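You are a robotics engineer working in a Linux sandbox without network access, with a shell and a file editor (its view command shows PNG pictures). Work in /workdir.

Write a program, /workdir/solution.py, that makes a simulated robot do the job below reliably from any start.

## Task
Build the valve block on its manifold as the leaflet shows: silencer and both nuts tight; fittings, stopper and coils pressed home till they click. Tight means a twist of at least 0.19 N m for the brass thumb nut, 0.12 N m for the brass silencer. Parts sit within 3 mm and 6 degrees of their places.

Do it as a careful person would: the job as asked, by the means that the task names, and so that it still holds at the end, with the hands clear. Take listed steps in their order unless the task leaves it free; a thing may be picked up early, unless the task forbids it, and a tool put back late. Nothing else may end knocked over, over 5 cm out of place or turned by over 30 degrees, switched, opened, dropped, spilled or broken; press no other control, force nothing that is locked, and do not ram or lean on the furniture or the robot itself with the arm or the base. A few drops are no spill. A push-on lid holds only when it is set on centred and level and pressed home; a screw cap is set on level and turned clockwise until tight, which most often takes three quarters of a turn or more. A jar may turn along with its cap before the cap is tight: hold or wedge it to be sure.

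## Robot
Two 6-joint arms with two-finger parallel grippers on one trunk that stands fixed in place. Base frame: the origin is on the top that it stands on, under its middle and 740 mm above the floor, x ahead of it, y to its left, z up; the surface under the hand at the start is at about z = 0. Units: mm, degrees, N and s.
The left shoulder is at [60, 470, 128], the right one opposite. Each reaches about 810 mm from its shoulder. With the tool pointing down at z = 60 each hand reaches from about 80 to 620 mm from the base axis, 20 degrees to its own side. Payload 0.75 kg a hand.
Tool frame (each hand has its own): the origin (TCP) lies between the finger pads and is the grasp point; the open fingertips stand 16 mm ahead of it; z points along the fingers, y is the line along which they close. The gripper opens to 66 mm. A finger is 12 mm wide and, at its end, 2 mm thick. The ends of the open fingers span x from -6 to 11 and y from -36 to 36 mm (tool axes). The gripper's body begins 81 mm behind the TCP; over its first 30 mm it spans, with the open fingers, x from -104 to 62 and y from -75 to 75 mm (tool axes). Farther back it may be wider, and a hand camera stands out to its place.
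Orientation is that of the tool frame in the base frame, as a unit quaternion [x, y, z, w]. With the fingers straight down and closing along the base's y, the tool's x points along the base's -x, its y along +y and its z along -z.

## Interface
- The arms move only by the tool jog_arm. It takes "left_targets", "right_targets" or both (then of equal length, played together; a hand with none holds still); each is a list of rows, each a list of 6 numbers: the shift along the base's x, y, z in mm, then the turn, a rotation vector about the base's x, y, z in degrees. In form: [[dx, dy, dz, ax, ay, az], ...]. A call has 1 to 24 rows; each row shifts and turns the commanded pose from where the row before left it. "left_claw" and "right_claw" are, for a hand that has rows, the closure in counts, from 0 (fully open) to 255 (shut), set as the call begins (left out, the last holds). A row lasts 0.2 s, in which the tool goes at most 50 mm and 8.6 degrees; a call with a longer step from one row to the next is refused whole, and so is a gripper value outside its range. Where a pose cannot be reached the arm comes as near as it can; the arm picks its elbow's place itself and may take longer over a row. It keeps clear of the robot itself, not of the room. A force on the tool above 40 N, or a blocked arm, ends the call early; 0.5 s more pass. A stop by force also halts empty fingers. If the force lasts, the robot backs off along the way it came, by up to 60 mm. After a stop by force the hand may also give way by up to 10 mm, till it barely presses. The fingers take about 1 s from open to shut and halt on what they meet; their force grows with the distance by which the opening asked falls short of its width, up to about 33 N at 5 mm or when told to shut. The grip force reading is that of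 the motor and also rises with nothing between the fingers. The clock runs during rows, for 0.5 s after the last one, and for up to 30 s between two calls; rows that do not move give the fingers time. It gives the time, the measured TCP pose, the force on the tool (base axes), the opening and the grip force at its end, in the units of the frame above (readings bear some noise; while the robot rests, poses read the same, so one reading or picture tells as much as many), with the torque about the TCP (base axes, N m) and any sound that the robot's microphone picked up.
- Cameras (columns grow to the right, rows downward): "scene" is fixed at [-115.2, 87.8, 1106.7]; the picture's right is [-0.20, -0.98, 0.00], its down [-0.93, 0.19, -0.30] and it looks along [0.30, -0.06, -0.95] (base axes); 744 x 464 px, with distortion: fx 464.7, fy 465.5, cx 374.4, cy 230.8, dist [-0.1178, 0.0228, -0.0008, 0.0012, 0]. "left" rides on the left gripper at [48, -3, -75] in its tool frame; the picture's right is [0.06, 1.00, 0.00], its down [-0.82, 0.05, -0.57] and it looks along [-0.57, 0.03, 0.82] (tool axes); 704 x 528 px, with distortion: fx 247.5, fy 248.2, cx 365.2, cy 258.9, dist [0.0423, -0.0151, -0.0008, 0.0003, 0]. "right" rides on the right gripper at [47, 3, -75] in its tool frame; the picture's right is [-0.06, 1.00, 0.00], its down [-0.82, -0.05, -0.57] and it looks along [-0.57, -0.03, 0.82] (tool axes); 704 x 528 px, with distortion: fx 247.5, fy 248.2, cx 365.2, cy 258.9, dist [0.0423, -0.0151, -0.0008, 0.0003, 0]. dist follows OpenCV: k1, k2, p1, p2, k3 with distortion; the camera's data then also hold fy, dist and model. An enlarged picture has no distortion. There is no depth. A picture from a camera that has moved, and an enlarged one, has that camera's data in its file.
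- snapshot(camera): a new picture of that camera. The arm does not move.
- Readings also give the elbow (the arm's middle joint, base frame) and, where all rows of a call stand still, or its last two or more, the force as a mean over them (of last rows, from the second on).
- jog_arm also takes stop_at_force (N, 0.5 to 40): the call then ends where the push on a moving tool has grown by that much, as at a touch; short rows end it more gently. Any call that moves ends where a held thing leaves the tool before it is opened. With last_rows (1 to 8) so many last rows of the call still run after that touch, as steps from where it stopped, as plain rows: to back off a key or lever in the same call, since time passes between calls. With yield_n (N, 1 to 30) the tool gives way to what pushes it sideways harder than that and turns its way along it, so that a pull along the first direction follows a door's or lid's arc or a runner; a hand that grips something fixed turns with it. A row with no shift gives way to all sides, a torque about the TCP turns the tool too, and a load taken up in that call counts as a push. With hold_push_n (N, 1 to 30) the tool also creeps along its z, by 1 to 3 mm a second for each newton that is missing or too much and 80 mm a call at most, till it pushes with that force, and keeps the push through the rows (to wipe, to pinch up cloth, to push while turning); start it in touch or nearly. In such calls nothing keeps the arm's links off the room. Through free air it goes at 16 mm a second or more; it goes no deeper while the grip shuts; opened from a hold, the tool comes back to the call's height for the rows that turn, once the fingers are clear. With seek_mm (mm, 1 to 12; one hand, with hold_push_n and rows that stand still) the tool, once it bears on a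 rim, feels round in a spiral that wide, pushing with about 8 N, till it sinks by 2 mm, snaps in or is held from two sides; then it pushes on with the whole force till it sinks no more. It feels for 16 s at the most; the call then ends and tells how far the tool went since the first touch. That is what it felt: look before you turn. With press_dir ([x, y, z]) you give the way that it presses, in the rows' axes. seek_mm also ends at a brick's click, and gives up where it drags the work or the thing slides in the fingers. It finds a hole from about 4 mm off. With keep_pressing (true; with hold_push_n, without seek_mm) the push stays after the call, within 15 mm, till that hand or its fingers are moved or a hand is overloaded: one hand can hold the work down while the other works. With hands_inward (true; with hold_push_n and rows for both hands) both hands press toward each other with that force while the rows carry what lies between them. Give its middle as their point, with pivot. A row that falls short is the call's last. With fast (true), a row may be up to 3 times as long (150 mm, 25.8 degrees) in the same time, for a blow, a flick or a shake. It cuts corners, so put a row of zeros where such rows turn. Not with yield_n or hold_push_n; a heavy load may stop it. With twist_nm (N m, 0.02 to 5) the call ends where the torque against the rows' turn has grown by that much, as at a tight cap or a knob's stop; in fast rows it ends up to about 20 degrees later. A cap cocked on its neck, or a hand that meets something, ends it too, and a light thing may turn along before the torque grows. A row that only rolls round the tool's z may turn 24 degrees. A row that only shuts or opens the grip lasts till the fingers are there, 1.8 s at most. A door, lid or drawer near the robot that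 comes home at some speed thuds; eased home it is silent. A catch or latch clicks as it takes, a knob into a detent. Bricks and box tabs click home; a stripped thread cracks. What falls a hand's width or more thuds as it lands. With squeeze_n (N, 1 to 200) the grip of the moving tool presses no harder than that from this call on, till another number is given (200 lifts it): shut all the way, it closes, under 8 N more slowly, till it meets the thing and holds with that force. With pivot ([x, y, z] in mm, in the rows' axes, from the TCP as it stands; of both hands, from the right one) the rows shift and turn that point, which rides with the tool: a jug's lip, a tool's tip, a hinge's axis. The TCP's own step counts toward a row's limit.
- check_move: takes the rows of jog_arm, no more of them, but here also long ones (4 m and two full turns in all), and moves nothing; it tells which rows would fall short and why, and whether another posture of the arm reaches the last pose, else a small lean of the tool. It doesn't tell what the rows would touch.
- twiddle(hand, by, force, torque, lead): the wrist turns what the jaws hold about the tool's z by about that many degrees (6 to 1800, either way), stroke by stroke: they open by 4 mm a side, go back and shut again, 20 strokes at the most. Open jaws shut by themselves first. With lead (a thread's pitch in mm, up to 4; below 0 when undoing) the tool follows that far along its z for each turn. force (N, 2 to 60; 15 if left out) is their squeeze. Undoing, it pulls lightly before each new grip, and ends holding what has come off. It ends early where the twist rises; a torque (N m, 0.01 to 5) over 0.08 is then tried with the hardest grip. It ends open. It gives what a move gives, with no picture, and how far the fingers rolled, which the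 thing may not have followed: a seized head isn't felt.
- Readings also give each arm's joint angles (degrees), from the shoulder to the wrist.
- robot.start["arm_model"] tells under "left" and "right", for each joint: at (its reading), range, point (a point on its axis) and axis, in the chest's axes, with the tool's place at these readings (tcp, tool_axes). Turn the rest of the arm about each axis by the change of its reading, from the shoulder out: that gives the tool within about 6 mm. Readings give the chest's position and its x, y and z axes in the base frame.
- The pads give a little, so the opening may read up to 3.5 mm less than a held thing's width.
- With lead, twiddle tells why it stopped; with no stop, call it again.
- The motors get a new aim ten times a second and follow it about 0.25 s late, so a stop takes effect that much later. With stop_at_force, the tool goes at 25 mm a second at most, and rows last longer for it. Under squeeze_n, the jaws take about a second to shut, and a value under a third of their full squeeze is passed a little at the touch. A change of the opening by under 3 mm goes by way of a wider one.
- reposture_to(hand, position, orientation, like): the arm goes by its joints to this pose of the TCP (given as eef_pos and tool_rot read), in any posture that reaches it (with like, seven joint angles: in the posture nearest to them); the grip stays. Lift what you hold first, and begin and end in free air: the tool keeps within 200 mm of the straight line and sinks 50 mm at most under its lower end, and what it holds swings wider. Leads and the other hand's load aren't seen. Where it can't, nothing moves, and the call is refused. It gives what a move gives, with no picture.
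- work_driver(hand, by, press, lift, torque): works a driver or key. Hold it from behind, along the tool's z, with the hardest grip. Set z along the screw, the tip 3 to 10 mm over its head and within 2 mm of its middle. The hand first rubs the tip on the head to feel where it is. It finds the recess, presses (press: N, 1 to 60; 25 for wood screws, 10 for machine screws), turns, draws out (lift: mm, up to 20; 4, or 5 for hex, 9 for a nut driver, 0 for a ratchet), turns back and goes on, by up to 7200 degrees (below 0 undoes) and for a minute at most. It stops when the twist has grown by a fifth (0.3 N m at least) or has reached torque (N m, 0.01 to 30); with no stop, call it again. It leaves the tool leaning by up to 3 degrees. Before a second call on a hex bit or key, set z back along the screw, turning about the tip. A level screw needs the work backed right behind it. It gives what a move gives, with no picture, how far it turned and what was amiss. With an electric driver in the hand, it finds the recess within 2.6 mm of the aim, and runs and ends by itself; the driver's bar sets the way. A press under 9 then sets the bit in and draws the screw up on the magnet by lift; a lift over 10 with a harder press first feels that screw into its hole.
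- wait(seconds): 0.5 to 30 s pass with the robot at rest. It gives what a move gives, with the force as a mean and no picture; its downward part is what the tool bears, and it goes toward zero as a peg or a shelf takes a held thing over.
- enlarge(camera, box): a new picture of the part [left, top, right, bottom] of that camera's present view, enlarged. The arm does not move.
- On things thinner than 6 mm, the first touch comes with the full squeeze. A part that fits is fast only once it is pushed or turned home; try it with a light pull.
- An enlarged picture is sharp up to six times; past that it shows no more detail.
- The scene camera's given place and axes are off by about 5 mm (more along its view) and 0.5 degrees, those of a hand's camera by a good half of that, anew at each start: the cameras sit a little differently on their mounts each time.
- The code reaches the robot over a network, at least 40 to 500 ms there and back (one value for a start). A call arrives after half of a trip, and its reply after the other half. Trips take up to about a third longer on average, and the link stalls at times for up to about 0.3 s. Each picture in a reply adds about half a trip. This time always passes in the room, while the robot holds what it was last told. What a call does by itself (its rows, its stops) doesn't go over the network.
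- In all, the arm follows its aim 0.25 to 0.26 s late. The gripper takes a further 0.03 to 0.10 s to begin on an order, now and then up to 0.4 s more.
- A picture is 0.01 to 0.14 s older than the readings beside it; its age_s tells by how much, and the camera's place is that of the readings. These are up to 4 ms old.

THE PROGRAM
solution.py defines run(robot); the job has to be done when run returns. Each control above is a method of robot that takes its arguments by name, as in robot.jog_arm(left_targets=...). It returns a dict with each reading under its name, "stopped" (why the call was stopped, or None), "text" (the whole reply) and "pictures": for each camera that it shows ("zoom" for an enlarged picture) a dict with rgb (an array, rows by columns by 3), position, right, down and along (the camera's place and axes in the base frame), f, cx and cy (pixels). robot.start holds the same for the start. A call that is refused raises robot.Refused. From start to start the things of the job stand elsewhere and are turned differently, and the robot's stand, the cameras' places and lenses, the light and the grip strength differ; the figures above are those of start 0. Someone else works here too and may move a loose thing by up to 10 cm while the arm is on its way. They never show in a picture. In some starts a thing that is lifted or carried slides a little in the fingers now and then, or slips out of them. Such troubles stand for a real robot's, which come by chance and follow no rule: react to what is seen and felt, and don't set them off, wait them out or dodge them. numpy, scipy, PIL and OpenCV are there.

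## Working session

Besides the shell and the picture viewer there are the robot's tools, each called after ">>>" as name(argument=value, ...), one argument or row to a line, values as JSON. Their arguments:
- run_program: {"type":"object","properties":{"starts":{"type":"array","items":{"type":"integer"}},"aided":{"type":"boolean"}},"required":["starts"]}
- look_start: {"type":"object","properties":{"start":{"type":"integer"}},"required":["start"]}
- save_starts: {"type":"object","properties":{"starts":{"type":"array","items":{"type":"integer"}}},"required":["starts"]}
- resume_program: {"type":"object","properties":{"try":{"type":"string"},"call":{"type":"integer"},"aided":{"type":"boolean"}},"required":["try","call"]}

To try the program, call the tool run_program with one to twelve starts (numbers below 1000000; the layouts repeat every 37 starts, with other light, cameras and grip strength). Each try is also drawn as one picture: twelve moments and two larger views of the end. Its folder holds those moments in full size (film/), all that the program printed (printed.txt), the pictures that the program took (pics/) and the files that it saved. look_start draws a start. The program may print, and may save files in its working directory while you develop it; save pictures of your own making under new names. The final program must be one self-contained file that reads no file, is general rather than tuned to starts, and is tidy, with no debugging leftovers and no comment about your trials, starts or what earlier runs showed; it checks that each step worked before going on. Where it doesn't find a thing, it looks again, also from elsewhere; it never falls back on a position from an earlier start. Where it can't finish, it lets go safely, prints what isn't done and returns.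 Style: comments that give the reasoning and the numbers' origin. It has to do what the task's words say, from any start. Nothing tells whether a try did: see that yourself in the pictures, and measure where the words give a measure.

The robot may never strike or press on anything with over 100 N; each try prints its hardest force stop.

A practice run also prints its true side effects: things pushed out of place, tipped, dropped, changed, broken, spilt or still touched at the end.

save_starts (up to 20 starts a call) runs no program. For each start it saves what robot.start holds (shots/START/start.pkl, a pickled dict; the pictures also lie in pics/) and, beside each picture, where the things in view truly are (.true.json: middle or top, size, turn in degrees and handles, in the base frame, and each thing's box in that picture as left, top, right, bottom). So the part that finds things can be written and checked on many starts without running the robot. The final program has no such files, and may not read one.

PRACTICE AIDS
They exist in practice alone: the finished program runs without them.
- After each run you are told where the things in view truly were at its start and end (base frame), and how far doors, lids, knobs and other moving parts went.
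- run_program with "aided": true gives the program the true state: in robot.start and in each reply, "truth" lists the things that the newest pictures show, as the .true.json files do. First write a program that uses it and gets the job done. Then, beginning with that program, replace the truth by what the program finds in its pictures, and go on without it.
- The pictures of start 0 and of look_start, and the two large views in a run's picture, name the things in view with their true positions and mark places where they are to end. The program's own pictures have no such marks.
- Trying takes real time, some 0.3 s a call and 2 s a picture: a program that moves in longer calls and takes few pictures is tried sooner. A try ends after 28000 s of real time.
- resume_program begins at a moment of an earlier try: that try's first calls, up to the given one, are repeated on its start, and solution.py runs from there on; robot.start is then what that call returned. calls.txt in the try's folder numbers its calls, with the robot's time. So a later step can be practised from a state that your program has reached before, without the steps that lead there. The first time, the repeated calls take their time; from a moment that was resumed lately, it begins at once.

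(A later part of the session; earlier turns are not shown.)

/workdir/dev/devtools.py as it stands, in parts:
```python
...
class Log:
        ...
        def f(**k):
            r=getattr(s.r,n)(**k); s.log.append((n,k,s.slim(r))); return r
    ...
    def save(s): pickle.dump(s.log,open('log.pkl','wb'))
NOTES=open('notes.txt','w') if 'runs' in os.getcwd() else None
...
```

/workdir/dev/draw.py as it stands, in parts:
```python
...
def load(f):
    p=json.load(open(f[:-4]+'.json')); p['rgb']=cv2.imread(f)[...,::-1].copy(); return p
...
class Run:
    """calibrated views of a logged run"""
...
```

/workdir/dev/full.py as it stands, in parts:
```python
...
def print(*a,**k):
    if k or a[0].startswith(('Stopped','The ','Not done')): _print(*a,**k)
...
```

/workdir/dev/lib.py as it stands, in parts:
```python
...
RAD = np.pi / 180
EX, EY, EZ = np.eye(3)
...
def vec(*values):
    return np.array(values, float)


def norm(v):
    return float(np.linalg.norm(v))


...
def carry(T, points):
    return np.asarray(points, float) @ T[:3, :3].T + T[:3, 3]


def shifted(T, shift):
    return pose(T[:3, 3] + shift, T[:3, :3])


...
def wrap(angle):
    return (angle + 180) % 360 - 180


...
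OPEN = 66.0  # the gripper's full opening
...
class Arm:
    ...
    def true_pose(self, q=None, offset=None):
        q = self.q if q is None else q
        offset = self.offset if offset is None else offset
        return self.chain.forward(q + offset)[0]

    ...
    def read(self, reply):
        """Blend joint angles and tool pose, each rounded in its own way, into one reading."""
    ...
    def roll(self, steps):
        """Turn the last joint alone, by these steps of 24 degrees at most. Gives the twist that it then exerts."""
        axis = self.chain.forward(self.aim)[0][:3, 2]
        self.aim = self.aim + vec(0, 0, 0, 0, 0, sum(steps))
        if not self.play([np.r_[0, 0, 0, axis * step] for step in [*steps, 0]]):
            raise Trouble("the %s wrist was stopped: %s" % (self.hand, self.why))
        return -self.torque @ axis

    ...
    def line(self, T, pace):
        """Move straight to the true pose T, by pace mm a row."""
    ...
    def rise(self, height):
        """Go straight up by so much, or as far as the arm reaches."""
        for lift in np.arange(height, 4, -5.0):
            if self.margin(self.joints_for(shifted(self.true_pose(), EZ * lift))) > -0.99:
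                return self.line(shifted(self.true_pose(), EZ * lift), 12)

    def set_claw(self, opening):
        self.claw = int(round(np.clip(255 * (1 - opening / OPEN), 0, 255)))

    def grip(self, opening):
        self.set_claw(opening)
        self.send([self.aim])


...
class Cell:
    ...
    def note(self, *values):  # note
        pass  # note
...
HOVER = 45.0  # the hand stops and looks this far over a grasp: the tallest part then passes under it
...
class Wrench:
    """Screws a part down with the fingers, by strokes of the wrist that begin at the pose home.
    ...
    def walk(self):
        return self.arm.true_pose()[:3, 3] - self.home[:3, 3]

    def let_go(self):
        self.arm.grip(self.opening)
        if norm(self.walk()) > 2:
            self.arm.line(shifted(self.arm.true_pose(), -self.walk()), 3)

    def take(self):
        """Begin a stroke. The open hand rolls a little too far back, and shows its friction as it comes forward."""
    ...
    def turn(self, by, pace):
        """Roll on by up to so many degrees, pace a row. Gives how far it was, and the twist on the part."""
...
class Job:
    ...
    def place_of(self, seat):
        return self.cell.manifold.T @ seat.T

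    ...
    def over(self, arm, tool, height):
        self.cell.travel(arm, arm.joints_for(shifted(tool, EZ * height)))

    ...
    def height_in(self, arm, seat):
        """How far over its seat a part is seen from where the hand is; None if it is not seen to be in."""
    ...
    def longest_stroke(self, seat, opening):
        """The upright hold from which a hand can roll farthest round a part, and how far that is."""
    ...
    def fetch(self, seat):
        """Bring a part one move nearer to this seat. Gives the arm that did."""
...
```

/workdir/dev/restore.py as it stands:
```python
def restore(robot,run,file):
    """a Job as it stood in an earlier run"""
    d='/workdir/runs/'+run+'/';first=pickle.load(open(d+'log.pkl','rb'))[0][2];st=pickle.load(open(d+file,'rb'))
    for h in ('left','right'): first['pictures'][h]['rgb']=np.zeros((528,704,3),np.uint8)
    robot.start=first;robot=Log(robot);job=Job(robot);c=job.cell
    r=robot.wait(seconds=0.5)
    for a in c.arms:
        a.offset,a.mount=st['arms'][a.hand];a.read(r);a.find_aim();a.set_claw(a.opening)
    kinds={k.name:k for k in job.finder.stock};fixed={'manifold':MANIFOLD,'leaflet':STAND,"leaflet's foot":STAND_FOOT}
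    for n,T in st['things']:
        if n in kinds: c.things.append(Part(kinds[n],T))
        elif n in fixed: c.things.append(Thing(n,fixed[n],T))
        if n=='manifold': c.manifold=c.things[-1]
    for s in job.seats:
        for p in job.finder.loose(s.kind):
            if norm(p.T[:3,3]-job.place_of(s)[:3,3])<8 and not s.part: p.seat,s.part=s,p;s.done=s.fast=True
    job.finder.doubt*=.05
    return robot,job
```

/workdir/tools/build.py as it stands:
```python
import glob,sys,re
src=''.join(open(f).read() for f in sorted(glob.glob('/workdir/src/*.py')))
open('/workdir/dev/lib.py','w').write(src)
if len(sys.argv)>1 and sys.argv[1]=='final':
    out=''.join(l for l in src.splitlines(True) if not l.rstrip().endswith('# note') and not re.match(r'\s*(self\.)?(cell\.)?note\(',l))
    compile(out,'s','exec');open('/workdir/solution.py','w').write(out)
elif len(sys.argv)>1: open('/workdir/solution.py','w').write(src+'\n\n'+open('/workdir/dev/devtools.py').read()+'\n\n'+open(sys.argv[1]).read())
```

```bash
cd /workdir; ls runs/020_start7/state_* | sed 's/.*state_//' | sort -n | tr '\n' ' '; cat > dev/x11.py <<'E'
exec(open('/workdir/dev/restore.py').read())
def run(robot):
  try:
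    robot,job=restore(robot,'020_start7','state_961.pkl');note=job.cell.note
    for seat,tipsl in ((job.seats[15],(8.5,11.5,6.5)),(job.seats[0],(13,))):
     for tips in tipsl:
      seat.thread.tips=tips;width=seat.kind.grips[0][1]
      hold,stroke=job.longest_stroke(seat,width+8);arm=hold.arm;arm.set_claw(OPEN);job.over(arm,hold.tool,seat.kind.shape.height);job.height_in(arm,seat)
      w=Wrench(arm,shifted(hold.tool,seat.part.error),stroke,width,hold.opening);arm.set_claw(hold.opening);arm.line(shifted(w.home,EZ*10),10);arm.line(w.home,4)
      def angle():
        r=robot.snapshot(camera=arm.hand);t=r.get('truth')
        n=[x for x in t if 'nut' in str(x) ]
        return [ {k:v for k,v in x.items() if k in('turn','middle','turn_deg')} for x in n] or t
      for k,(by,pace) in enumerate(((7,2.5),(14,6),(35,6),(35,12)) if tips==8.5 else ((7,2.5),(35,6))):
        w.take();out=[]
        for i in range(int(min(70,stroke)/by)):
            tw=w.turn(by,pace)[1];out.append('%.2f(%.1f)'%(tw,norm(w.walk())))
            if k==0 and tips==8.5 and i in (0,2,5,9): note('  angle',i,angle())
            if norm(w.walk())>5: break
        note(seat.name,tips,by,pace,*out,'idle',np.mean(w.idle))
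      w.let_go();arm.rise(HOVER);arm.grip(OPEN)
  except Exception:
    import traceback;traceback.print_exc(file=NOTES);NOTES.flush()
  robot.save()
E
```

```text
84.pkl 257.pkl 279.pkl 302.pkl 323.pkl 345.pkl 385.pkl 405.pkl 429.pkl 485.pkl 508.pkl 531.pkl 555.pkl 577.pkl 605.pkl 754.pkl 959.pkl 982.pkl 1039.pkl 
```

```bash
cd /workdir; sed -i 's/state_961/state_959/' dev/x11.py; python3 tools/build.py dev/x11.py; sed -n '955,963p' runs/020_start7/calls.txt | cut -c1-120
```

```text
955 1539.5 s jog_arm
956 1540.6 s jog_arm
957 1542.5 s jog_arm
958 1543.8 s jog_arm
959 1544.1 s enlarge
960 1545.0 s check_move
961 1549.1 s jog_arm
962 1553.0 s jog_arm
963 1553.2 s snapshot
```

>>> resume_program(
  try="020_start7",
  call=959,
  aided=true,
)

```text
start 7: the program ran to its end; ended at 1653 s after 73 calls; force stops 0; side effects: none; picture: runs/021_start7/film.png
truly, at the start (base frame, mm): orange seal plate middle [127.0, 280.0, 4.0], turned -59.0 degrees; orange seal plate middle [228.0, 378.0, 4.0], turned -142.0 degrees; orange seal plate middle [328.0, 9.0, 4.0], turned -54.0 degrees; orange seal plate middle [49.0, 182.0, 4.0], turned 63.0 degrees; blue valve middle [284.0, 255.0, 23.0], turned -78.0 degrees; green valve middle [130.0, 78.0, 23.0], turned -110.0 degrees; yellow valve middle [274.0, 461.0, 23.0], turned 141.0 degrees; white blanking block middle [265.0, 171.0, 14.0], turned -100.0 degrees; clamping strap middle [394.0, 70.0, 5.0], turned -94.0 degrees; black coil middle [69.0, -61.0, 13.0], turned -45.0 degrees; black coil middle [66.0, -323.0, 13.0], turned -4.0 degrees; black coil middle [305.0, -361.0, 13.0], turned -143.0 degrees; brass thumb nut middle [175.0, -1.0, 9.0], turned 170.0 degrees; brass thumb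 nut middle [536.0, -235.0, 9.0], turned -88.0 degrees; blue air fitting middle [452.0, -202.0, 16.0], turned 58.0 degrees; blue air fitting middle [363.0, -195.0, 16.0], turned 63.0 degrees
truly, at the end (base frame, mm): orange seal plate middle [261.0, -41.0, 30.0], turned 90.0 degrees; orange seal plate middle [261.0, 43.0, 30.0], turned -90.0 degrees; orange seal plate middle [261.0, -83.0, 30.0], turned -90.0 degrees; orange seal plate middle [261.0, 1.0, 30.0], turned 90.0 degrees; blue valve middle [261.0, 43.0, 57.0], turned -90.0 degrees; green valve middle [261.0, 1.0, 57.0], turned -90.0 degrees; yellow valve middle [261.0, -41.0, 57.0], turned -90.0 degrees; white blanking block middle [261.0, -83.0, 48.0], turned -90.0 degrees; clamping strap middle [249.0, -19.0, 67.0], turned -90.0 degrees; black coil middle [69.0, -61.0, 13.0], turned -45.0 degrees; black coil middle [66.0, -323.0, 13.0], turned -4.0 degrees; black coil middle [305.0, -361.0, 13.0], turned -143.0 degrees; brass thumb nut middle [249.0, 80.0, 81.0], turned 19.0 degrees; brass thumb nut middle [249.0, -120.0, 81.0], turned -7.0 degrees; blue air fitting middle [213.0, -41.0, 32.0], turned -125.0 degrees; blue air fitting middle [213.0, 43.0, 32.0], turned 97.0 degrees
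```

```bash
cd /workdir; cut -c1-330 runs/021_start7/notes.txt
```

```text
c3 t1548 cpu1 sight 1.00 81 [-1.    0.91  0.3  -0.14  0.11 -0.03]
c3 t1548 cpu1 height right nut 0.81 132 0.00 [ 0.2   0.04  0.21 -0.51 -0.39  0.  ]
c9 t1556 cpu1   angle 0 [{}, {}]
c12 t1559 cpu1   angle 2 [{}, {}]
c14 t1563 cpu1 right nut 8.50 7 2.50 0.02(1.9) 0.04(2.1) 0.06(2.4) 0.00(3.8) 0.06(5.3) idle 0.14
c21 t1573 cpu2 right nut 8.50 14 6 0.07(0.9) 0.13(2.2) 0.16(5.6) idle 0.15
c27 t1583 cpu2 right nut 8.50 35 6 0.08(4.4) 0.37(10.8) idle 0.15
c32 t1590 cpu2 right nut 8.50 35 12 0.13(7.4) idle 0.14
c38 t1599 cpu2 sight 1.00 80 [-1.05  0.95  0.14 -0.13  0.08 -0.03]
c38 t1599 cpu2 height right nut 0.82 136 0.00 [ 0.29  0.12  0.46 -0.37 -0.5   0.  ]
c45 t1610 cpu2 right nut 11.50 7 2.50 0.15(2.0) 0.03(3.7) 0.18(5.1) idle 0.15
c50 t1618 cpu2 right nut 11.50 35 6 0.09(7.2) idle 0.14
c56 t1626 cpu2 sight 1.00 82 [-0.84  1.01  0.56 -0.13  0.08 -0.04]
c56 t1626 cpu2 height right nut 0.81 135 0.00 [ 0.27  0.07  0.28 -0.43 -0.43  0.  ]
c64 t1639 cpu2 right nut 6.50 7 2.50 0.14(1.6) -0.02(2.8) 0.07(4.4) 0.05(6.2) idle 0.17
c69 t1647 cpu2 right nut 6.50 35 6 -0.12(8.4) idle 0.15
Traceback (most recent call last):
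  File "solution.py", line 2359, in run
    hold,stroke=job.longest_stroke(seat,width+8);arm=hold.arm;arm.set_claw(OPEN);job.over(arm,hold.tool,seat.kind.shape.height);job.height_in(arm,seat)
                ~~~~~~~~~~~~~~~~~~^^^^^^^^^^^^^^
  File "solution.py", line 2207, in longest_stroke
    raise Trouble("no hand has room to turn the %s" % seat.name)
<run_path>.Trouble: no hand has room to turn the silencer
```

```bash
cd /workdir/dev; cat > tw.py <<'E'
# tw.py run calrun a b post_y: tool relative to the nut, in tool axes
from draw import *
import sys
R=Run(sys.argv[2]);log=pickle.load(open('/workdir/runs/'+sys.argv[1]+'/log.pkl','rb'));N=carry(R.M,eval(sys.argv[5]))
for i in range(int(sys.argv[3]),int(sys.argv[4])+1):
    n,k,r=log[i]
    if r.get('truth'): print(i,[(x.get('turn_deg',x.get('turn')),x) for x in r['truth'] if 'nut' in str(x)][:1] if len(sys.argv)>6 else '')
    if 'left_opening' not in r or n!='jog_arm': continue
    h='left' if any(x.startswith('left') for x in k) else 'right'
    a=R.A[h];a.read(r);T=a.true_pose();rows=np.array(k.get(h+'_targets',[[0]*6]));Q=T[:3,:3].T
    print(i,len(rows),'%.0f'%-rows.sum(0)[5],'o',a.opening,'g',r[h+'_grip_force'],'nut',(Q@(N-T[:3,3])).round(1),'tilt',(Q@EZ/RAD)[:2].round(1),'q5 %.0f'%a.q[5],'F',(Q@a.force).round(0),'T',(-Q@a.torque).round(2),(r['stopped'] or '')[:30])
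E
python3 tw.py 021_start7 020_start7 5 32 "(-12,-100,58)" v | cut -c1-260
```

```text
5 [(None, {'name': 'brass thumb nut', 'centre': [249.0, 80.0, 81.0], 'size': [26.0, 26.0, 18.0], 'yaw': 19.0, 'tilt': 0, 'foot_top_z': [72.0, 90.0]})]
5 5 -0 o 33.9 g 0.0 nut [-0.9 -0.5 13.8] tilt [ 0.2 -0.2] q5 -160 F [-4.  2.  1.] T [ 0.02 -0.12  0.01] 
6 [(None, {'name': 'brass thumb nut', 'centre': [249.0, 80.0, 81.0], 'size': [26.0, 26.0, 18.0], 'yaw': 19.0, 'tilt': 0, 'foot_top_z': [72.0, 90.0]})]
6 5 -0 o 33.9 g 0.0 nut [-1.  -0.1 13.9] tilt [ 0.2 -0.3] q5 -161 F [-2.  2. -0.] T [ 0.04 -0.08  0.14] 
7 [(None, {'name': 'brass thumb nut', 'centre': [249.0, 80.0, 81.0], 'size': [26.0, 26.0, 18.0], 'yaw': 19.0, 'tilt': 0, 'foot_top_z': [72.0, 90.0]})]
7 1 -0 o 25.4 g 22.1 nut [-0.6  0.6 14.1] tilt [ 0.1 -0.4] q5 -161 F [-3.  2.  0.] T [-0.11 -0.14  0.12] 
8 [(None, {'name': 'brass thumb nut', 'centre': [249.0, 80.0, 81.0], 'size': [26.0, 26.0, 18.0], 'yaw': 19.0, 'tilt': 0, 'foot_top_z': [72.0, 90.0]})]
8 4 7 o 24.9 g 22.0 nut [-0.9  0.6 14.2] tilt [ 0.3 -0.2] q5 -154 F [-4.  2. -1.] T [-0.05 -0.15  0.16] 
9 [(None, {'name': 'brass thumb nut', 'centre': [249.0, 80.0, 81.0], 'size': [26.0, 26.0, 18.0], 'yaw': 19.0, 'tilt': 0, 'foot_top_z': [72.0, 90.0]})]
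10 [(None, {'name': 'brass thumb nut', 'centre': [249.0, 80.0, 81.0], 'size': [26.0, 26.0, 18.0], 'yaw': 19.0, 'tilt': 0, 'foot_top_z': [72.0, 90.0]})]
10 4 7 o 24.3 g 22.5 nut [-0.9  0.6 14.4] tilt [ 0.3 -0.2] q5 -147 F [ 4. -2. -5.] T [0.15 0.2  0.18] 
11 [(None, {'name': 'brass thumb nut', 'centre': [249.0, 80.0, 81.0], 'size': [26.0, 26.0, 18.0], 'yaw': 19.0, 'tilt': 0, 'foot_top_z': [72.0, 90.0]})]
11 4 7 o 24.4 g 21.9 nut [-1.4  0.5 14.3] tilt [ 0.4 -0.2] q5 -140 F [-2.  2.  0.] T [-0.06 -0.01  0.2 ] 
12 [(None, {'name': 'brass thumb nut', 'centre': [249.0, 80.0, 81.0], 'size': [26.0, 26.0, 18.0], 'yaw': 19.0, 'tilt': 0, 'foot_top_z': [72.0, 90.0]})]
13 [(None, {'name': 'brass thumb nut', 'centre': [249.0, 80.0, 81.0], 'size': [26.0, 26.0, 18.0], 'yaw': 19.0, 'tilt': 0, 'foot_top_z': [72.0, 90.0]})]
13 4 7 o 24.2 g 21.9 nut [-2.9  0.2 14.2] tilt [ 0.5 -0.3] q5 -132 F [ 1. -1.  0.] T [ 0.03 -0.04  0.14] 
14 [(None, {'name': 'brass thumb nut', 'centre': [249.0, 80.0, 81.0], 'size': [26.0, 26.0, 18.0], 'yaw': 19.0, 'tilt': 0, 'foot_top_z': [72.0, 90.0]})]
14 4 7 o 23.7 g 22.0 nut [-4.3 -0.2 14.3] tilt [ 0.7 -0.3] q5 -126 F [ 0.  2. -0.] T [-0.14 -0.05  0.2 ] 
15 [(None, {'name': 'brass thumb nut', 'centre': [249.0, 80.0, 81.0], 'size': [26.0, 26.0, 18.0], 'yaw': 19.0, 'tilt': 0, 'foot_top_z': [72.0, 90.0]})]
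15 1 -0 o 33.4 g 0.1 nut [-3.1  0.8 14.1] tilt [ 0.7 -0.3] q5 -125 F [ 1.  2. -1.] T [-0.07 -0.09  0.16] 
16 [(None, {'name': 'brass thumb nut', 'centre': [249.0, 80.0, 81.0], 'size': [26.0, 26.0, 18.0], 'yaw': 19.0, 'tilt': 0, 'foot_top_z': [72.0, 90.0]})]
16 4 -0 o 33.4 g 0.1 nut [-0.6  1.6 12.2] tilt [ 0.9 -0.6] q5 -125 F [ 3. -4. -0.] T [ 0.1   0.04 -0.04] 
17 [(None, {'name': 'brass thumb nut', 'centre': [249.0, 80.0, 81.0], 'size': [26.0, 26.0, 18.0], 'yaw': 19.0, 'tilt': 0, 'foot_top_z': [72.0, 90.0]})]
17 6 -35 o 33.4 g 0.1 nut [-0.1  1.2 12.7] tilt [0.7 0.1] q5 -161 F [-3.  1.  0.] T [0.01 0.02 0.16] 
18 [(None, {'name': 'brass thumb nut', 'centre': [249.0, 80.0, 81.0], 'size': [26.0, 26.0, 18.0], 'yaw': 19.0, 'tilt': 0, 'foot_top_z': [72.0, 90.0]})]
18 1 -0 o 25.2 g 22.5 nut [-0.3  1.1 12.7] tilt [0.8 0.1] q5 -161 F [-3.  1. -1.] T [ 0.02 -0.11  0.12] 
19 [(None, {'name': 'brass thumb nut', 'centre': [249.0, 80.0, 81.0], 'size': [26.0, 26.0, 18.0], 'yaw': 19.0, 'tilt': 0, 'foot_top_z': [72.0, 90.0]})]
19 4 14 o 24.8 g 21.6 nut [-0.4  0.5 12.7] tilt [ 0.8 -0. ] q5 -146 F [-0.  2. -1.] T [0.02 0.07 0.22] 
20 [(None, {'name': 'brass thumb nut', 'centre': [249.0, 80.0, 81.0], 'size': [26.0, 26.0, 18.0], 'yaw': 19.0, 'tilt': 0, 'foot_top_z': [72.0, 90.0]})]
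20 4 14 o 25.0 g 22.3 nut [-1.7  0.3 12.7] tilt [ 1.1 -0.2] q5 -133 F [ 1.  1. -1.] T [-0.13 -0.07  0.28] 
21 [(None, {'name': 'brass thumb nut', 'centre': [249.0, 80.0, 81.0], 'size': [26.0, 26.0, 18.0], 'yaw': 19.0, 'tilt': 0, 'foot_top_z': [72.0, 90.0]})]
21 4 14 o 23.9 g 21.9 nut [-4.9 -0.1 12.7] tilt [ 1.3 -0.5] q5 -119 F [ 0.  5. -1.] T [-0.1  -0.19  0.31] 
22 [(None, {'name': 'brass thumb nut', 'centre': [249.0, 80.0, 81.0], 'size': [26.0, 26.0, 18.0], 'yaw': 19.0, 'tilt': 0, 'foot_top_z': [72.0, 90.0]})]
22 1 -0 o 33.9 g 0.0 nut [-2.3  0.9 13. ] tilt [ 0.8 -0.7] q5 -118 F [-2.  4.  2.] T [-0.03 -0.1   0.11] 
23 [(None, {'name': 'brass thumb nut', 'centre': [249.0, 80.0, 81.0], 'size': [26.0, 26.0, 18.0], 'yaw': 19.0, 'tilt': 0, 'foot_top_z': [72.0, 90.0]})]
23 3 -0 o 33.9 g 0.0 nut [-0.4  2.7 11.3] tilt [ 1. -1.] q5 -118 F [ 2. -3.  1.] T [-0.   -0.02  0.01] 
24 [(None, {'name': 'brass thumb nut', 'centre': [249.0, 80.0, 81.0], 'size': [26.0, 26.0, 18.0], 'yaw': 19.0, 'tilt': 0, 'foot_top_z': [72.0, 90.0]})]
24 6 -42 o 33.9 g 0.1 nut [-0.5  1.5 11.6] tilt [ 1.  -0.1] q5 -161 F [-3.  1.  3.] T [-0.06 -0.11  0.15] 
25 [(None, {'name': 'brass thumb nut', 'centre': [249.0, 80.0, 81.0], 'size': [26.0, 26.0, 18.0], 'yaw': 19.0, 'tilt': 0, 'foot_top_z': [72.0, 90.0]})]
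25 1 -0 o 24.7 g 22.1 nut [-0.5  0.8 11.7] tilt [0.9 0. ] q5 -161 F [-3.  2.  0.] T [-0.01 -0.07  0.15] 
26 [(None, {'name': 'brass thumb nut', 'centre': [249.0, 80.0, 81.0], 'size': [26.0, 26.0, 18.0], 'yaw': 19.0, 'tilt': 0, 'foot_top_z': [72.0, 90.0]})]
26 7 35 o 24.0 g 21.8 nut [-3.6 -0.1 11.8] tilt [ 1.2 -0.6] q5 -126 F [ 4. -2.  3.] T [-0.04 -0.07  0.23] 
27 [(None, {'name': 'brass thumb nut', 'centre': [249.0, 80.0, 81.0], 'size': [26.0, 26.0, 18.0], 'yaw': 19.0, 'tilt': 0, 'foot_top_z': [72.0, 90.0]})]
27 7 35 o 20.8 g 22.6 nut [-9.8 -0.7 12. ] tilt [ 1.3 -0.5] q5 -91 F [ 5. -1. -3.] T [ 0.12 -0.03  0.52] 
28 [(None, {'name': 'brass thumb nut', 'centre': [249.0, 80.0, 81.0], 'size': [26.0, 26.0, 18.0], 'yaw': 19.0, 'tilt': 0, 'foot_top_z': [72.0, 90.0]})]
28 1 -0 o 34.2 g 0.1 nut [-1.3  1.  12.2] tilt [ 0.6 -0.9] q5 -90 F [0. 2. 2.] T [-0.1  -0.02  0.1 ] 
29 [(None, {'name': 'brass thumb nut', 'centre': [249.0, 80.0, 81.0], 'size': [26.0, 26.0, 18.0], 'yaw': 19.0, 'tilt': 0, 'foot_top_z': [72.0, 90.0]})]
29 3 -0 o 34.2 g 0.0 nut [ 0.9  0.3 12.5] tilt [ 0.7 -0.8] q5 -90 F [0. 4. 2.] T [-0.06 -0.07 -0.02] 
30 [(None, {'name': 'brass thumb nut', 'centre': [249.0, 80.0, 81.0], 'size': [26.0, 26.0, 18.0], 'yaw': 19.0, 'tilt': 0, 'foot_top_z': [72.0, 90.0]})]
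30 8 -70 o 34.2 g 0.1 nut [ 0.1  1.5 13.1] tilt [0.9 0.2] q5 -161 F [-5.  2.  2.] T [0.04 0.04 0.1 ] 
31 [(None, {'name': 'brass thumb nut', 'centre': [249.0, 80.0, 81.0], 'size': [26.0, 26.0, 18.0], 'yaw': 19.0, 'tilt': 0, 'foot_top_z': [72.0, 90.0]})]
31 1 -0 o 24.7 g 21.8 nut [-0.3  0.8 13.2] tilt [0.9 0.3] q5 -161 F [-6.  1. -0.] T [ 0.04 -0.05  0.11] 
32 [(None, {'name': 'brass thumb nut', 'centre': [249.0, 80.0, 81.0], 'size': [26.0, 26.0, 18.0], 'yaw': 19.0, 'tilt': 0, 'foot_top_z': [72.0, 90.0]})]
32 4 35 o 22.4 g 21.8 nut [-6.9 -0.  13.5] tilt [ 1.8 -0.7] q5 -126 F [ 3. -1. -0.] T [-0.04 -0.2   0.27] 
```

```bash
cd /workdir/dev; cat > tw.py <<'E'
# tw.py run calrun a b point: tool relative to the nut, in tool axes
from draw import *
import sys
R=Run(sys.argv[2]);log=pickle.load(open('/workdir/runs/'+sys.argv[1]+'/log.pkl','rb'));N=carry(R.M,eval(sys.argv[5]))
for i in range(int(sys.argv[3]),min(len(log),int(sys.argv[4])+1)):
    n,k,r=log[i]
    y=[x['yaw'] for x in r.get('truth',[]) if norm(vec(*x['centre'][:2])-N[:2])<6 and ('nut' in x['name'] or 'sil' in x['name'])]
    if 'left_opening' not in r or n not in('jog_arm','twiddle'): continue
    h='left' if any(x.startswith('left') for x in k) or k.get('hand')=='left' else 'right'
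    a=R.A[h];a.read(r);T=a.true_pose();rows=np.array(k.get(h+'_targets',[[0]*6]));Q=T[:3,:3].T
    if a.opening<30: print(i,len(rows),'%.0f'%-rows.sum(0)[5],'o',a.opening,'nut',(Q@(N-T[:3,3])).round(1),'q5 %.0f'%a.q[5],'F',(Q@a.force).round(0),'T %.2f'%(-Q@a.torque)[2],y,(r['stopped'] or '')[18:50])
E
python3 tw.py 021_start7 020_start7 5 70 "(-12,-100,58)" | cut -c1-160
```

```text
7 1 -0 o 25.4 nut [-0.6  0.6 14.1] q5 -161 F [-3.  2.  0.] T 0.12 [] 
8 4 7 o 24.9 nut [-0.9  0.6 14.2] q5 -154 F [-4.  2. -1.] T 0.16 [] 
10 4 7 o 24.3 nut [-0.9  0.6 14.4] q5 -147 F [ 4. -2. -5.] T 0.18 [] 
11 4 7 o 24.4 nut [-1.4  0.5 14.3] q5 -140 F [-2.  2.  0.] T 0.20 [] 
13 4 7 o 24.2 nut [-2.9  0.2 14.2] q5 -132 F [ 1. -1.  0.] T 0.14 [] 
14 4 7 o 23.7 nut [-4.3 -0.2 14.3] q5 -126 F [ 0.  2. -0.] T 0.20 [] 
18 1 -0 o 25.2 nut [-0.3  1.1 12.7] q5 -161 F [-3.  1. -1.] T 0.12 [] 
19 4 14 o 24.8 nut [-0.4  0.5 12.7] q5 -146 F [-0.  2. -1.] T 0.22 [] 
20 4 14 o 25.0 nut [-1.7  0.3 12.7] q5 -133 F [ 1.  1. -1.] T 0.28 [] 
21 4 14 o 23.9 nut [-4.9 -0.1 12.7] q5 -119 F [ 0.  5. -1.] T 0.31 [] 
25 1 -0 o 24.7 nut [-0.5  0.8 11.7] q5 -161 F [-3.  2.  0.] T 0.15 [] 
26 7 35 o 24.0 nut [-3.6 -0.1 11.8] q5 -126 F [ 4. -2.  3.] T 0.23 [] 
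27 7 35 o 20.8 nut [-9.8 -0.7 12. ] q5 -91 F [ 5. -1. -3.] T 0.52 [] 
31 1 -0 o 24.7 nut [-0.3  0.8 13.2] q5 -161 F [-6.  1. -0.] T 0.11 [] 
32 4 35 o 22.4 nut [-6.9 -0.  13.5] q5 -126 F [ 3. -1. -0.] T 0.27 [] 
42 1 -0 o 24.6 nut [-0.6  0.7 15.2] q5 -160 F [ 4. -1.  0.] T 0.05 [] 
43 4 7 o 24.7 nut [-1.8  0.7 15.4] q5 -154 F [ 2. -1.  0.] T 0.30 [] 
44 4 7 o 24.3 nut [-3.4  0.4 15.1] q5 -146 F [2. 1. 0.] T 0.18 [] 
45 4 7 o 23.7 nut [-4.8  0.1 15.3] q5 -140 F [1. 1. 0.] T 0.33 [] 
49 1 -0 o 24.6 nut [-1.8  0.8 13.9] q5 -160 F [ 4. -1. -0.] T 0.03 [] 
50 7 35 o 22.7 nut [-6.5 -0.2 13.9] q5 -126 F [ 3.  1. -0.] T 0.23 [] 
60 1 -0 o 24.5 nut [-0.6  0.8 11.6] q5 -160 F [-1.  1. -0.] T 0.15 [] 
61 4 7 o 24.6 nut [-1.4  0.7 11.9] q5 -154 F [-2.  2.  1.] T 0.31 [] 
62 4 7 o 24.4 nut [-2.6  0.3 11.6] q5 -147 F [-1.  2. -0.] T 0.15 [] 
63 4 7 o 24.0 nut [-4.1  0.2 11.7] q5 -140 F [ 5. -1. -1.] T 0.24 [] 
64 4 7 o 23.4 nut [-5.8  0.1 11.8] q5 -132 F [-1.  4. -0.] T 0.22 [] 
68 1 -0 o 24.4 nut [-2.   0.7 11.7] q5 -160 F [ 4. -2.  0.] T 0.13 [] 
69 7 35 o 22.6 nut [-7.9 -0.2 11.4] q5 -125 F [ 3.  0. -1.] T 0.03 [] 
```

```bash
cd /workdir/dev; python3 - <<'E'
import pickle,re,glob
log=pickle.load(open('/workdir/runs/021_start7/log.pkl','rb'))
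for i in (3,9,12,38):
    print(i,log[i][0],[(x['name'][-8:],x['centre'][:2],x['yaw']) for x in log[i][2]['truth'] if 'nut' in x['name'] or 'sil' in x['name'] or 'stop' in x['name']],len(log[i][2]['truth']))
for f in sorted(glob.glob('/workdir/runs/020_*/notes.txt')):
    t=open(f).read()
    print(f[14:-10],[ (a,b) for a,b in re.findall(r'gripped thumb nut \[.*\] (\S+) (\S+)',t)],[a for a in re.findall(r'gripped silencer \[.*\] (\S+)',t)],[a for a in re.findall(r'gripped coil \[.*\] (\S+)',t)])
E
```

```text
3 enlarge [('humb nut', [249.0, 80.0], 19.0), ('humb nut', [249.0, -120.0], 8.0)] 16
9 snapshot [('humb nut', [249.0, 80.0], 19.0), ('humb nut', [249.0, -120.0], 8.0)] 16
12 snapshot [('humb nut', [249.0, 80.0], 19.0), ('humb nut', [249.0, -120.0], 8.0)] 16
38 enlarge [('humb nut', [249.0, 80.0], 19.0), ('humb nut', [249.0, -120.0], -3.0)] 16
020_start0 [('24.40', '32.80'), ('24.70', '33.20')] ['22.80', '22.80'] ['20.40', '20.90', '20.70', '20.50', '20.80', '20.20']
020_start1 [] ['22.90'] []
020_start10 [('25.00', '27.20'), ('25.20', '26.80')] ['22.40'] ['20.30', '20.80', '20.70']
020_start11 [('24.90', '33.30'), ('24.70', '33.00')] ['22.30'] ['20.50', '20.80', '20.60']
020_start12 [] ['22.90'] []
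020_start13 [('24.30', '30.40'), ('25.20', '30.00')] ['22.80'] ['20.60', '20.70', '20.90']
020_start18 [('25.20', '33.00'), ('24.90', '33.30')] ['22.50'] ['20.10', '20.20', '20.90', '21.00']
020_start3 [('24.50', '33.00')] ['22.60'] []
020_start31 [('24.40', '29.10'), ('24.40', '29.20')] ['22.70'] ['20.50', '20.10', '20.70']
020_start5 [('24.20', '24.10'), ('24.90', '24.10')] ['22.70'] ['20.70', '20.90', '20.70']
020_start7 [('24.40', '21.60'), ('25.10', '21.70'), ('24.90', '21.90')] ['22.70'] ['20.70', '21.00', '20.70']
020_start9 [('24.50', '31.90'), ('24.50', '31.90')] ['22.60'] ['20.70', '20.40', '20.90']
```

```bash
cd /workdir/dev; sed -i 's/N\[:2\])<6/N[:2])<40/' tw.py; python3 tw.py 021_start7 020_start7 5 70 "(-12,-100,58)" | cut -c1-160 | awk '{print $1,$3,"o",$5,"q5",$(NF-8),$(NF-7),$(NF-1),$NF}' | sed 's/q5 q5/q5/' | tr '\n' ';'
```

```text
7 -0 o 25.4 q5 -161 0.12 [8.0];8 7 o 24.9 q5 -154 0.16 [8.0];10 7 o 24.3 q5 -147 F 0.18 [8.0];11 7 o 24.4 q5 -140 0.20 [8.0];13 7 o 24.2 q5 -132 F 0.14 [7.0];14 7 o 23.7 q5 -126 F 0.20 [7.0];18 -0 o 25.2 q5 -161 0.12 [7.0];19 14 o 24.8 q5 -146 0.22 [7.0];20 14 o 25.0 q5 -133 F 0.28 [7.0];21 14 o 23.9 q5 -119 F 0.31 [7.0];25 -0 o 24.7 q5 -161 0.15 [7.0];26 35 o 24.0 q5 -126 F 0.23 [7.0];27 35 o 20.8 q5 -91 F 0.52 [0.0];31 -0 o 24.7 q5 -161 0.11 [0.0];32 35 o 22.4 q5 -126 F 0.27 [-3.0];42 -0 o 24.6 q5 -160 F 0.05 [-3.0];43 7 o 24.7 q5 -154 F 0.30 [-4.0];44 7 o 24.3 q5 -146 0.18 [-4.0];45 7 o 23.7 q5 -140 0.33 [-4.0];49 -0 o 24.6 q5 -160 F 0.03 [-4.0];50 35 o 22.7 q5 -126 F 0.23 [-6.0];60 -0 o 24.5 q5 -160 0.15 [-6.0];61 7 o 24.6 q5 -154 0.31 [-6.0];62 7 o 24.4 q5 -147 0.15 [-6.0];63 7 o 24.0 q5 -140 F 0.24 [-6.0];64 7 o 23.4 q5 -132 0.22 [-6.0];68 -0 o 24.4 q5 -160 F 0.13 [-6.0];69 35 o 22.6 q5 -125 F 0.03 [-7.0];
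```

```bash
cd /workdir; ls runs/020_start0/state_* | sed 's/.*state_//' | sort -n | tr '\n' ' '; grep " == .*nut" runs/020_start0/notes.txt | cut -c1-120; cat > dev/x12.py <<'E'
exec(open('/workdir/dev/restore.py').read())
def run(robot):
  try:
    robot,job=restore(robot,'020_start0','state_STATE.pkl');note=job.cell.note
    for seat,sqs in ((job.seats[14],(200,)),(job.seats[15],(22,200))):
      while not seat.part: job.fetch(seat)
      width=26;hold,stroke=job.longest_stroke(seat,width+8);arm=hold.arm;arm.set_claw(OPEN);job.over(arm,hold.tool,seat.kind.shape.height);h=job.height_in(arm,seat)
      w=Wrench(arm,shifted(hold.tool,seat.part.error),stroke,width,hold.opening);arm.set_claw(hold.opening);arm.line(shifted(w.home,EZ*10),10);arm.line(w.home,4)
      P=job.place_of(seat)[:2,3]
      def angle(): return [x['yaw'] for x in arm.reply['truth'] if 'nut' in x['name'] and norm(vec(*x['centre'][:2])-P)<40][0]
      while h>1.7: h-=w.turn(90,18)[0]/360
      for sq in sqs:
        arm.robot.jog_arm(**{arm.hand+'_targets':[[0]*6],'squeeze_n':sq})
        if sq==sqs[0]:
          while True:
            a=angle();by,tw=w.turn(12,6);d=wrap(a-angle());note('run',by,d,tw,arm.opening)
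            if d<by-3.5 or tw>.13: break
        for g in range(9):
            w.let_go();w.used+=0;w.arm.roll([7.]);w.used+=7+14 if 0 else 7
            w.take();w.turn(1+(g*7)%28,6) if 0 else 0
            arm.grip(hold.opening);off=(g*11)%30+1;arm.roll([off/2]*2);w.used+=off;arm.grip(0)
            out=['%d o%.1f'%(angle(),arm.opening)]
            for i in range(8):
                tw=w.turn(4,2)[1];out.append('%d:%.2f'%(angle(),tw))
                if norm(w.walk())>4.5: break
            note(seat.name,sq,arm.reply[arm.hand+'_grip_force'],*out,'walk',norm(w.walk()))
      arm.robot.jog_arm(**{arm.hand+'_targets':[[0]*6],'squeeze_n':200})
      w.let_go();arm.rise(HOVER);arm.grip(OPEN);seat.done=True;seat.part.T=job.place_of(seat)
  except Exception:
    import traceback;traceback.print_exc(file=NOTES);NOTES.flush()
  robot.save()
E
```

```text
79.pkl 243.pkl 287.pkl 310.pkl 330.pkl 408.pkl 429.pkl 449.pkl 470.pkl 491.pkl 528.pkl 551.pkl 572.pkl 591.pkl 635.pkl 752.pkl 888.pkl 921.pkl 980.pkl c635 t900 cpu58 == left nut thumb nut @(236.1 93.4 0.2 h-0 t0) left lean 0.00 w 26 cost 1.12 home
c752 t1092 cpu61 == right nut thumb nut @(384.5 -319.9 0.1 h-0 t0) right lean 0.00 w 26 cost 1.77 home
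```

```bash
cd /workdir; sed -i 's/state_STATE/state_635/' dev/x12.py; python3 tools/build.py dev/x12.py
```

```text
(no output)
```

>>> resume_program(
  try="020_start0",
  call=635,
  aided=true,
)

```text
start 0: the program ran to its end; ended at 1749 s after 668 calls; force stops 0; side effects: none; picture: runs/022_start0/film.png
truly, at the start (base frame, mm): orange seal plate middle [342.0, 321.0, 4.0], turned -27.0 degrees; orange seal plate middle [527.0, 399.0, 4.0], turned -33.0 degrees; orange seal plate middle [172.0, 171.0, 4.0], turned 77.0 degrees; orange seal plate middle [246.0, 300.0, 4.0], turned -36.0 degrees; blue valve middle [124.0, 231.0, 23.0], turned 111.0 degrees; green valve middle [265.0, 405.0, 23.0], turned -155.0 degrees; yellow valve middle [424.0, 358.0, 23.0], turned 132.0 degrees; white blanking block middle [329.0, 397.0, 14.0], turned -141.0 degrees; clamping strap middle [466.0, 98.0, 5.0], turned 66.0 degrees; black coil middle [190.0, -341.0, 13.0], turned 45.0 degrees; black coil middle [477.0, -221.0, 13.0], turned -146.0 degrees; black coil middle [369.0, -125.0, 13.0], turned -56.0 degrees; brass thumb nut middle [386.0, -319.0, 9.0], turned -30.0 degrees; brass thumb nut middle [236.0, 92.0, 9.0], turned -50.0 degrees; blue air fitting middle [363.0, -221.0, 16.0], turned -173.0 degrees; blue air fitting middle [452.0, -160.0, 16.0], turned -175.0 degrees
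truly, at the end (base frame, mm): orange seal plate middle [361.0, 59.0, 30.0], turned -90.0 degrees; orange seal plate middle [361.0, 101.0, 30.0], turned -90.0 degrees; orange seal plate middle [361.0, 143.0, 30.0], turned 90.0 degrees; orange seal plate middle [361.0, 17.0, 30.0], turned -90.0 degrees; blue valve middle [361.0, 143.0, 57.0], turned -90.0 degrees; green valve middle [361.0, 101.0, 57.0], turned -90.0 degrees; yellow valve middle [361.0, 59.0, 57.0], turned -90.0 degrees; white blanking block middle [361.0, 17.0, 48.0], turned 90.0 degrees; clamping strap middle [350.0, 81.0, 67.0], turned 90.0 degrees; black coil middle [190.0, -341.0, 13.0], turned 45.0 degrees; black coil middle [477.0, -221.0, 13.0], turned -146.0 degrees; black coil middle [228.0, -1.0, 13.0], turned 33.0 degrees; brass thumb nut middle [349.0, -20.0, 81.0], turned -55.0 degrees; brass thumb nut middle [349.0, 180.0, 81.0], turned -72.0 degrees; blue air fitting middle [313.0, 143.0, 32.0], turned -147.0 degrees; blue air fitting middle [313.0, 101.0, 32.0], turned -158.0 degrees
```

```bash
cd /workdir; grep -h " run \| nut 2\|Error\|File" runs/022_start0/notes.txt | sed 's/ t[0-9]* cpu[0-9]*//' | awk '/ run /{printf "%s/%s:%s ",$3+0,$4+0,$5;next}{print "\n" $0}' | cut -c1-900
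```

```text
12/12:0.03 12/12:0.01 12/12:0.01 12/12:-0.01 12/12:0.01 12/12:0.02 12/11:-0.02 12/13:-0.02 12/12:-0.01 12/12:-0.02 12/12:-0.02 12/11:-0.01 12/12:0.04 12/13:0.00 12/11:0.04 12/13:0.01 12/12:-0.00 12/12:0.03 12/11:-0.00 12/12:0.01 12/12:-0.00 12/12:0.01 12/12:0.00 12/12:0.04 12/12:-0.02 12/12:0.00 12/12:-0.03 12/12:-0.02 12/12:-0.05 12/11:-0.05 12/10:0.01 12/7:0.11 
c116 left nut 200 33.40 -47 o24.3 -51:0.13 -53:0.20 -56:0.26 -59:0.34 -62:0.34 -62:0.33 -63:0.31 -63:0.05 walk 2.52

c133 left nut 200 32.80 -63 o24.5 -63:0.24 -63:0.22 -64:0.34 -64:0.26 -65:0.10 -65:0.31 -65:0.21 -65:0.22 walk 4.88

c148 left nut 200 33.00 -65 o24.3 -65:0.39 -66:0.27 -66:0.08 -66:0.20 -66:0.22 -66:0.27 walk 5.01

c165 left nut 200 32.80 -66 o24.8 -66:0.17 -66:0.10 -66:0.11 -67:0.25 -67:0.23 -67:0.35 -67:0.34 -67:0.10 walk 2.68

c181 left nut 200 33.20 -67 o24.5 -68:0.19 -68:0.25 -68:0.30 -68:0.29 -68:0.05 -68:0.23 -69:0.19 walk 4.75

c194 left nut 200 33.10 -69 o24.3 -69:0.28 -69:0.28 -69:0.10 -69:0.21 -69:0.20 walk 4.81

c211 left nut 200 32.90 -69 o25.2 -69:0.14 -69:0.13 -69:0.07 -70:0.23 -70:0.36 -70:0.35 -70:0.23 -70:0.05 walk 2.53

c227 left nut 200 33.50 -70 o24.4 -70:0.17 -70:0.27 -71:0.39 -71:0.36 -71:0.28 -71:0.18 -71:0.19 -71:0.18 walk 4.67

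c243 left nut 200 33.00 -72 o24.5 -72:0.27 -72:0.30 -72:0.03 -72:0.13 -72:0.14 -72:0.27 -72:0.11 walk 5.77
12/13:0.06 12/11:0.09 12/13:0.05 12/12:0.07 12/12:0.05 12/12:0.04 12/12:0.04 12/12:0.05 12/12:0.03 12/12:0.03 12/12:0.06 12/13:0.01 12/12:0.05 12/12:0.04 12/12:0.03 12/12:0.01 12/12:0.01 12/12:0.07 12/12:0.07 12/12:0.06 12/12:0.06 12/12:0.02 12/12:0.03 12/12:0.01 12/12:0.01 12/12:0.02 12/12:0.02 12/13:0.04 12/11:0.02 12/12:0.04 12/12:0.09 12/12:0.10 12/4:0.10 
c371 right nut 22 18.70 -30 o24.8 -30:0.18 -30:0.12 -31:0.13 -31:0.09 -31:0.00 -31:0.12 -31:0.20 -33:0.23 walk 2.13

c389 right nut 22 20.60 -33 o25.2 -33:0.10 -33:0.10 -33:0.06 -33:0.17 -34:0.22 -34:0.19 -35:0.18 -35:0.05 walk 4.46

c405 right nut 22 18.70 -35 o24.7 -35:0.15 -35:0.21 -36:0.17 -36:0.19 -36:0.17 -37:0.06 walk 4.72

c423 right nut 22 18.30 -37 o25.0 -37:0.21 -37:0.12 -37:0.12 -37:0.08 -37:0.01 -37:0.11 -38:0.26 -38:0.25 walk 2.74

c441 right nut 22 19.80 -38 o25.3 -38:0.11 -38:0.06 -38:0.11 -38:0.04 -39:0.30 -39:0.20 -39:0.19 -39:0.03 walk 4.18

c457 right nut 22 19.00 -39 o24.5 -40:0.14 -40:0.22 -40:0.22 -40:0.15 -41:0.02 -41:0.13 walk 5.12

c475 right nut 22 18.80 -41 o24.8 -41:0.19 -41:0.12 -41:0.13 -41:0.04 -41:-0.03 -41:0.14 -41:0.19 -41:0.18 walk 2.46

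c493 right nut 22 19.40 -41 o25.2 -41:0.11 -41:0.04 -41:0.13 -42:0.20 -42:0.22 -42:0.19 -42:0.16 -42:0.12 walk 5.23

c508 right nut 22 18.80 -42 o24.6 -42:0.21 -43:0.26 -43:0.19 -43:0.18 -43:0.11 walk 4.81

c525 right nut 200 32.90 -43 o24.1 -43:0.26 -44:0.41 -44:0.32 -45:0.35 -45:0.25 -45:0.23 walk 4.93

c543 right nut 200 33.00 -45 o25.0 -45:0.29 -46:0.20 -46:0.16 -46:0.00 -46:0.11 -46:0.23 -46:0.32 -47:0.34 walk 2.47

c560 right nut 200 32.80 -47 o24.9 -47:0.13 -47:-0.05 -47:0.21 -47:0.32 -47:0.37 -48:0.33 -48:0.18 -48:0.41 walk 4.40

c576 right nut 200 33.00 -48 o24.5 -48:0.28 -49:0.42 -49:0.29 -49:0.34 -50:0.16 -50:0.30 walk 4.69

c594 right nut 200 32.90 -50 o24.9 -50:0.30 -50:0.19 -50:0.14 -50:0.11 -50:0.14 -50:0.21 -50:0.31 -51:0.36 walk 2.81

c612 right nut 200 33.30 -51 o25.2 -51:0.13 -51:0.03 -51:0.15 -51:0.34 -51:0.34 -52:0.27 -52:0.23 -52:0.31 walk 4.67

c628 right nut 200 32.60 -52 o24.2 -52:0.26 -52:0.37 -53:0.37 -53:0.34 -53:0.16 -53:0.30 walk 4.87

c646 right nut 200 33.20 -53 o24.6 -53:0.28 -53:0.27 -53:0.16 -53:-0.04 -53:0.15 -54:0.26 -54:0.32 -54:0.33 walk 2.91

c663 right nut 200 32.80 -54 o24.8 -54:0.11 -54:-0.02 -54:0.19 -54:0.32 -54:0.33 -55:0.32 -55:0.14 walk 4.75
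```

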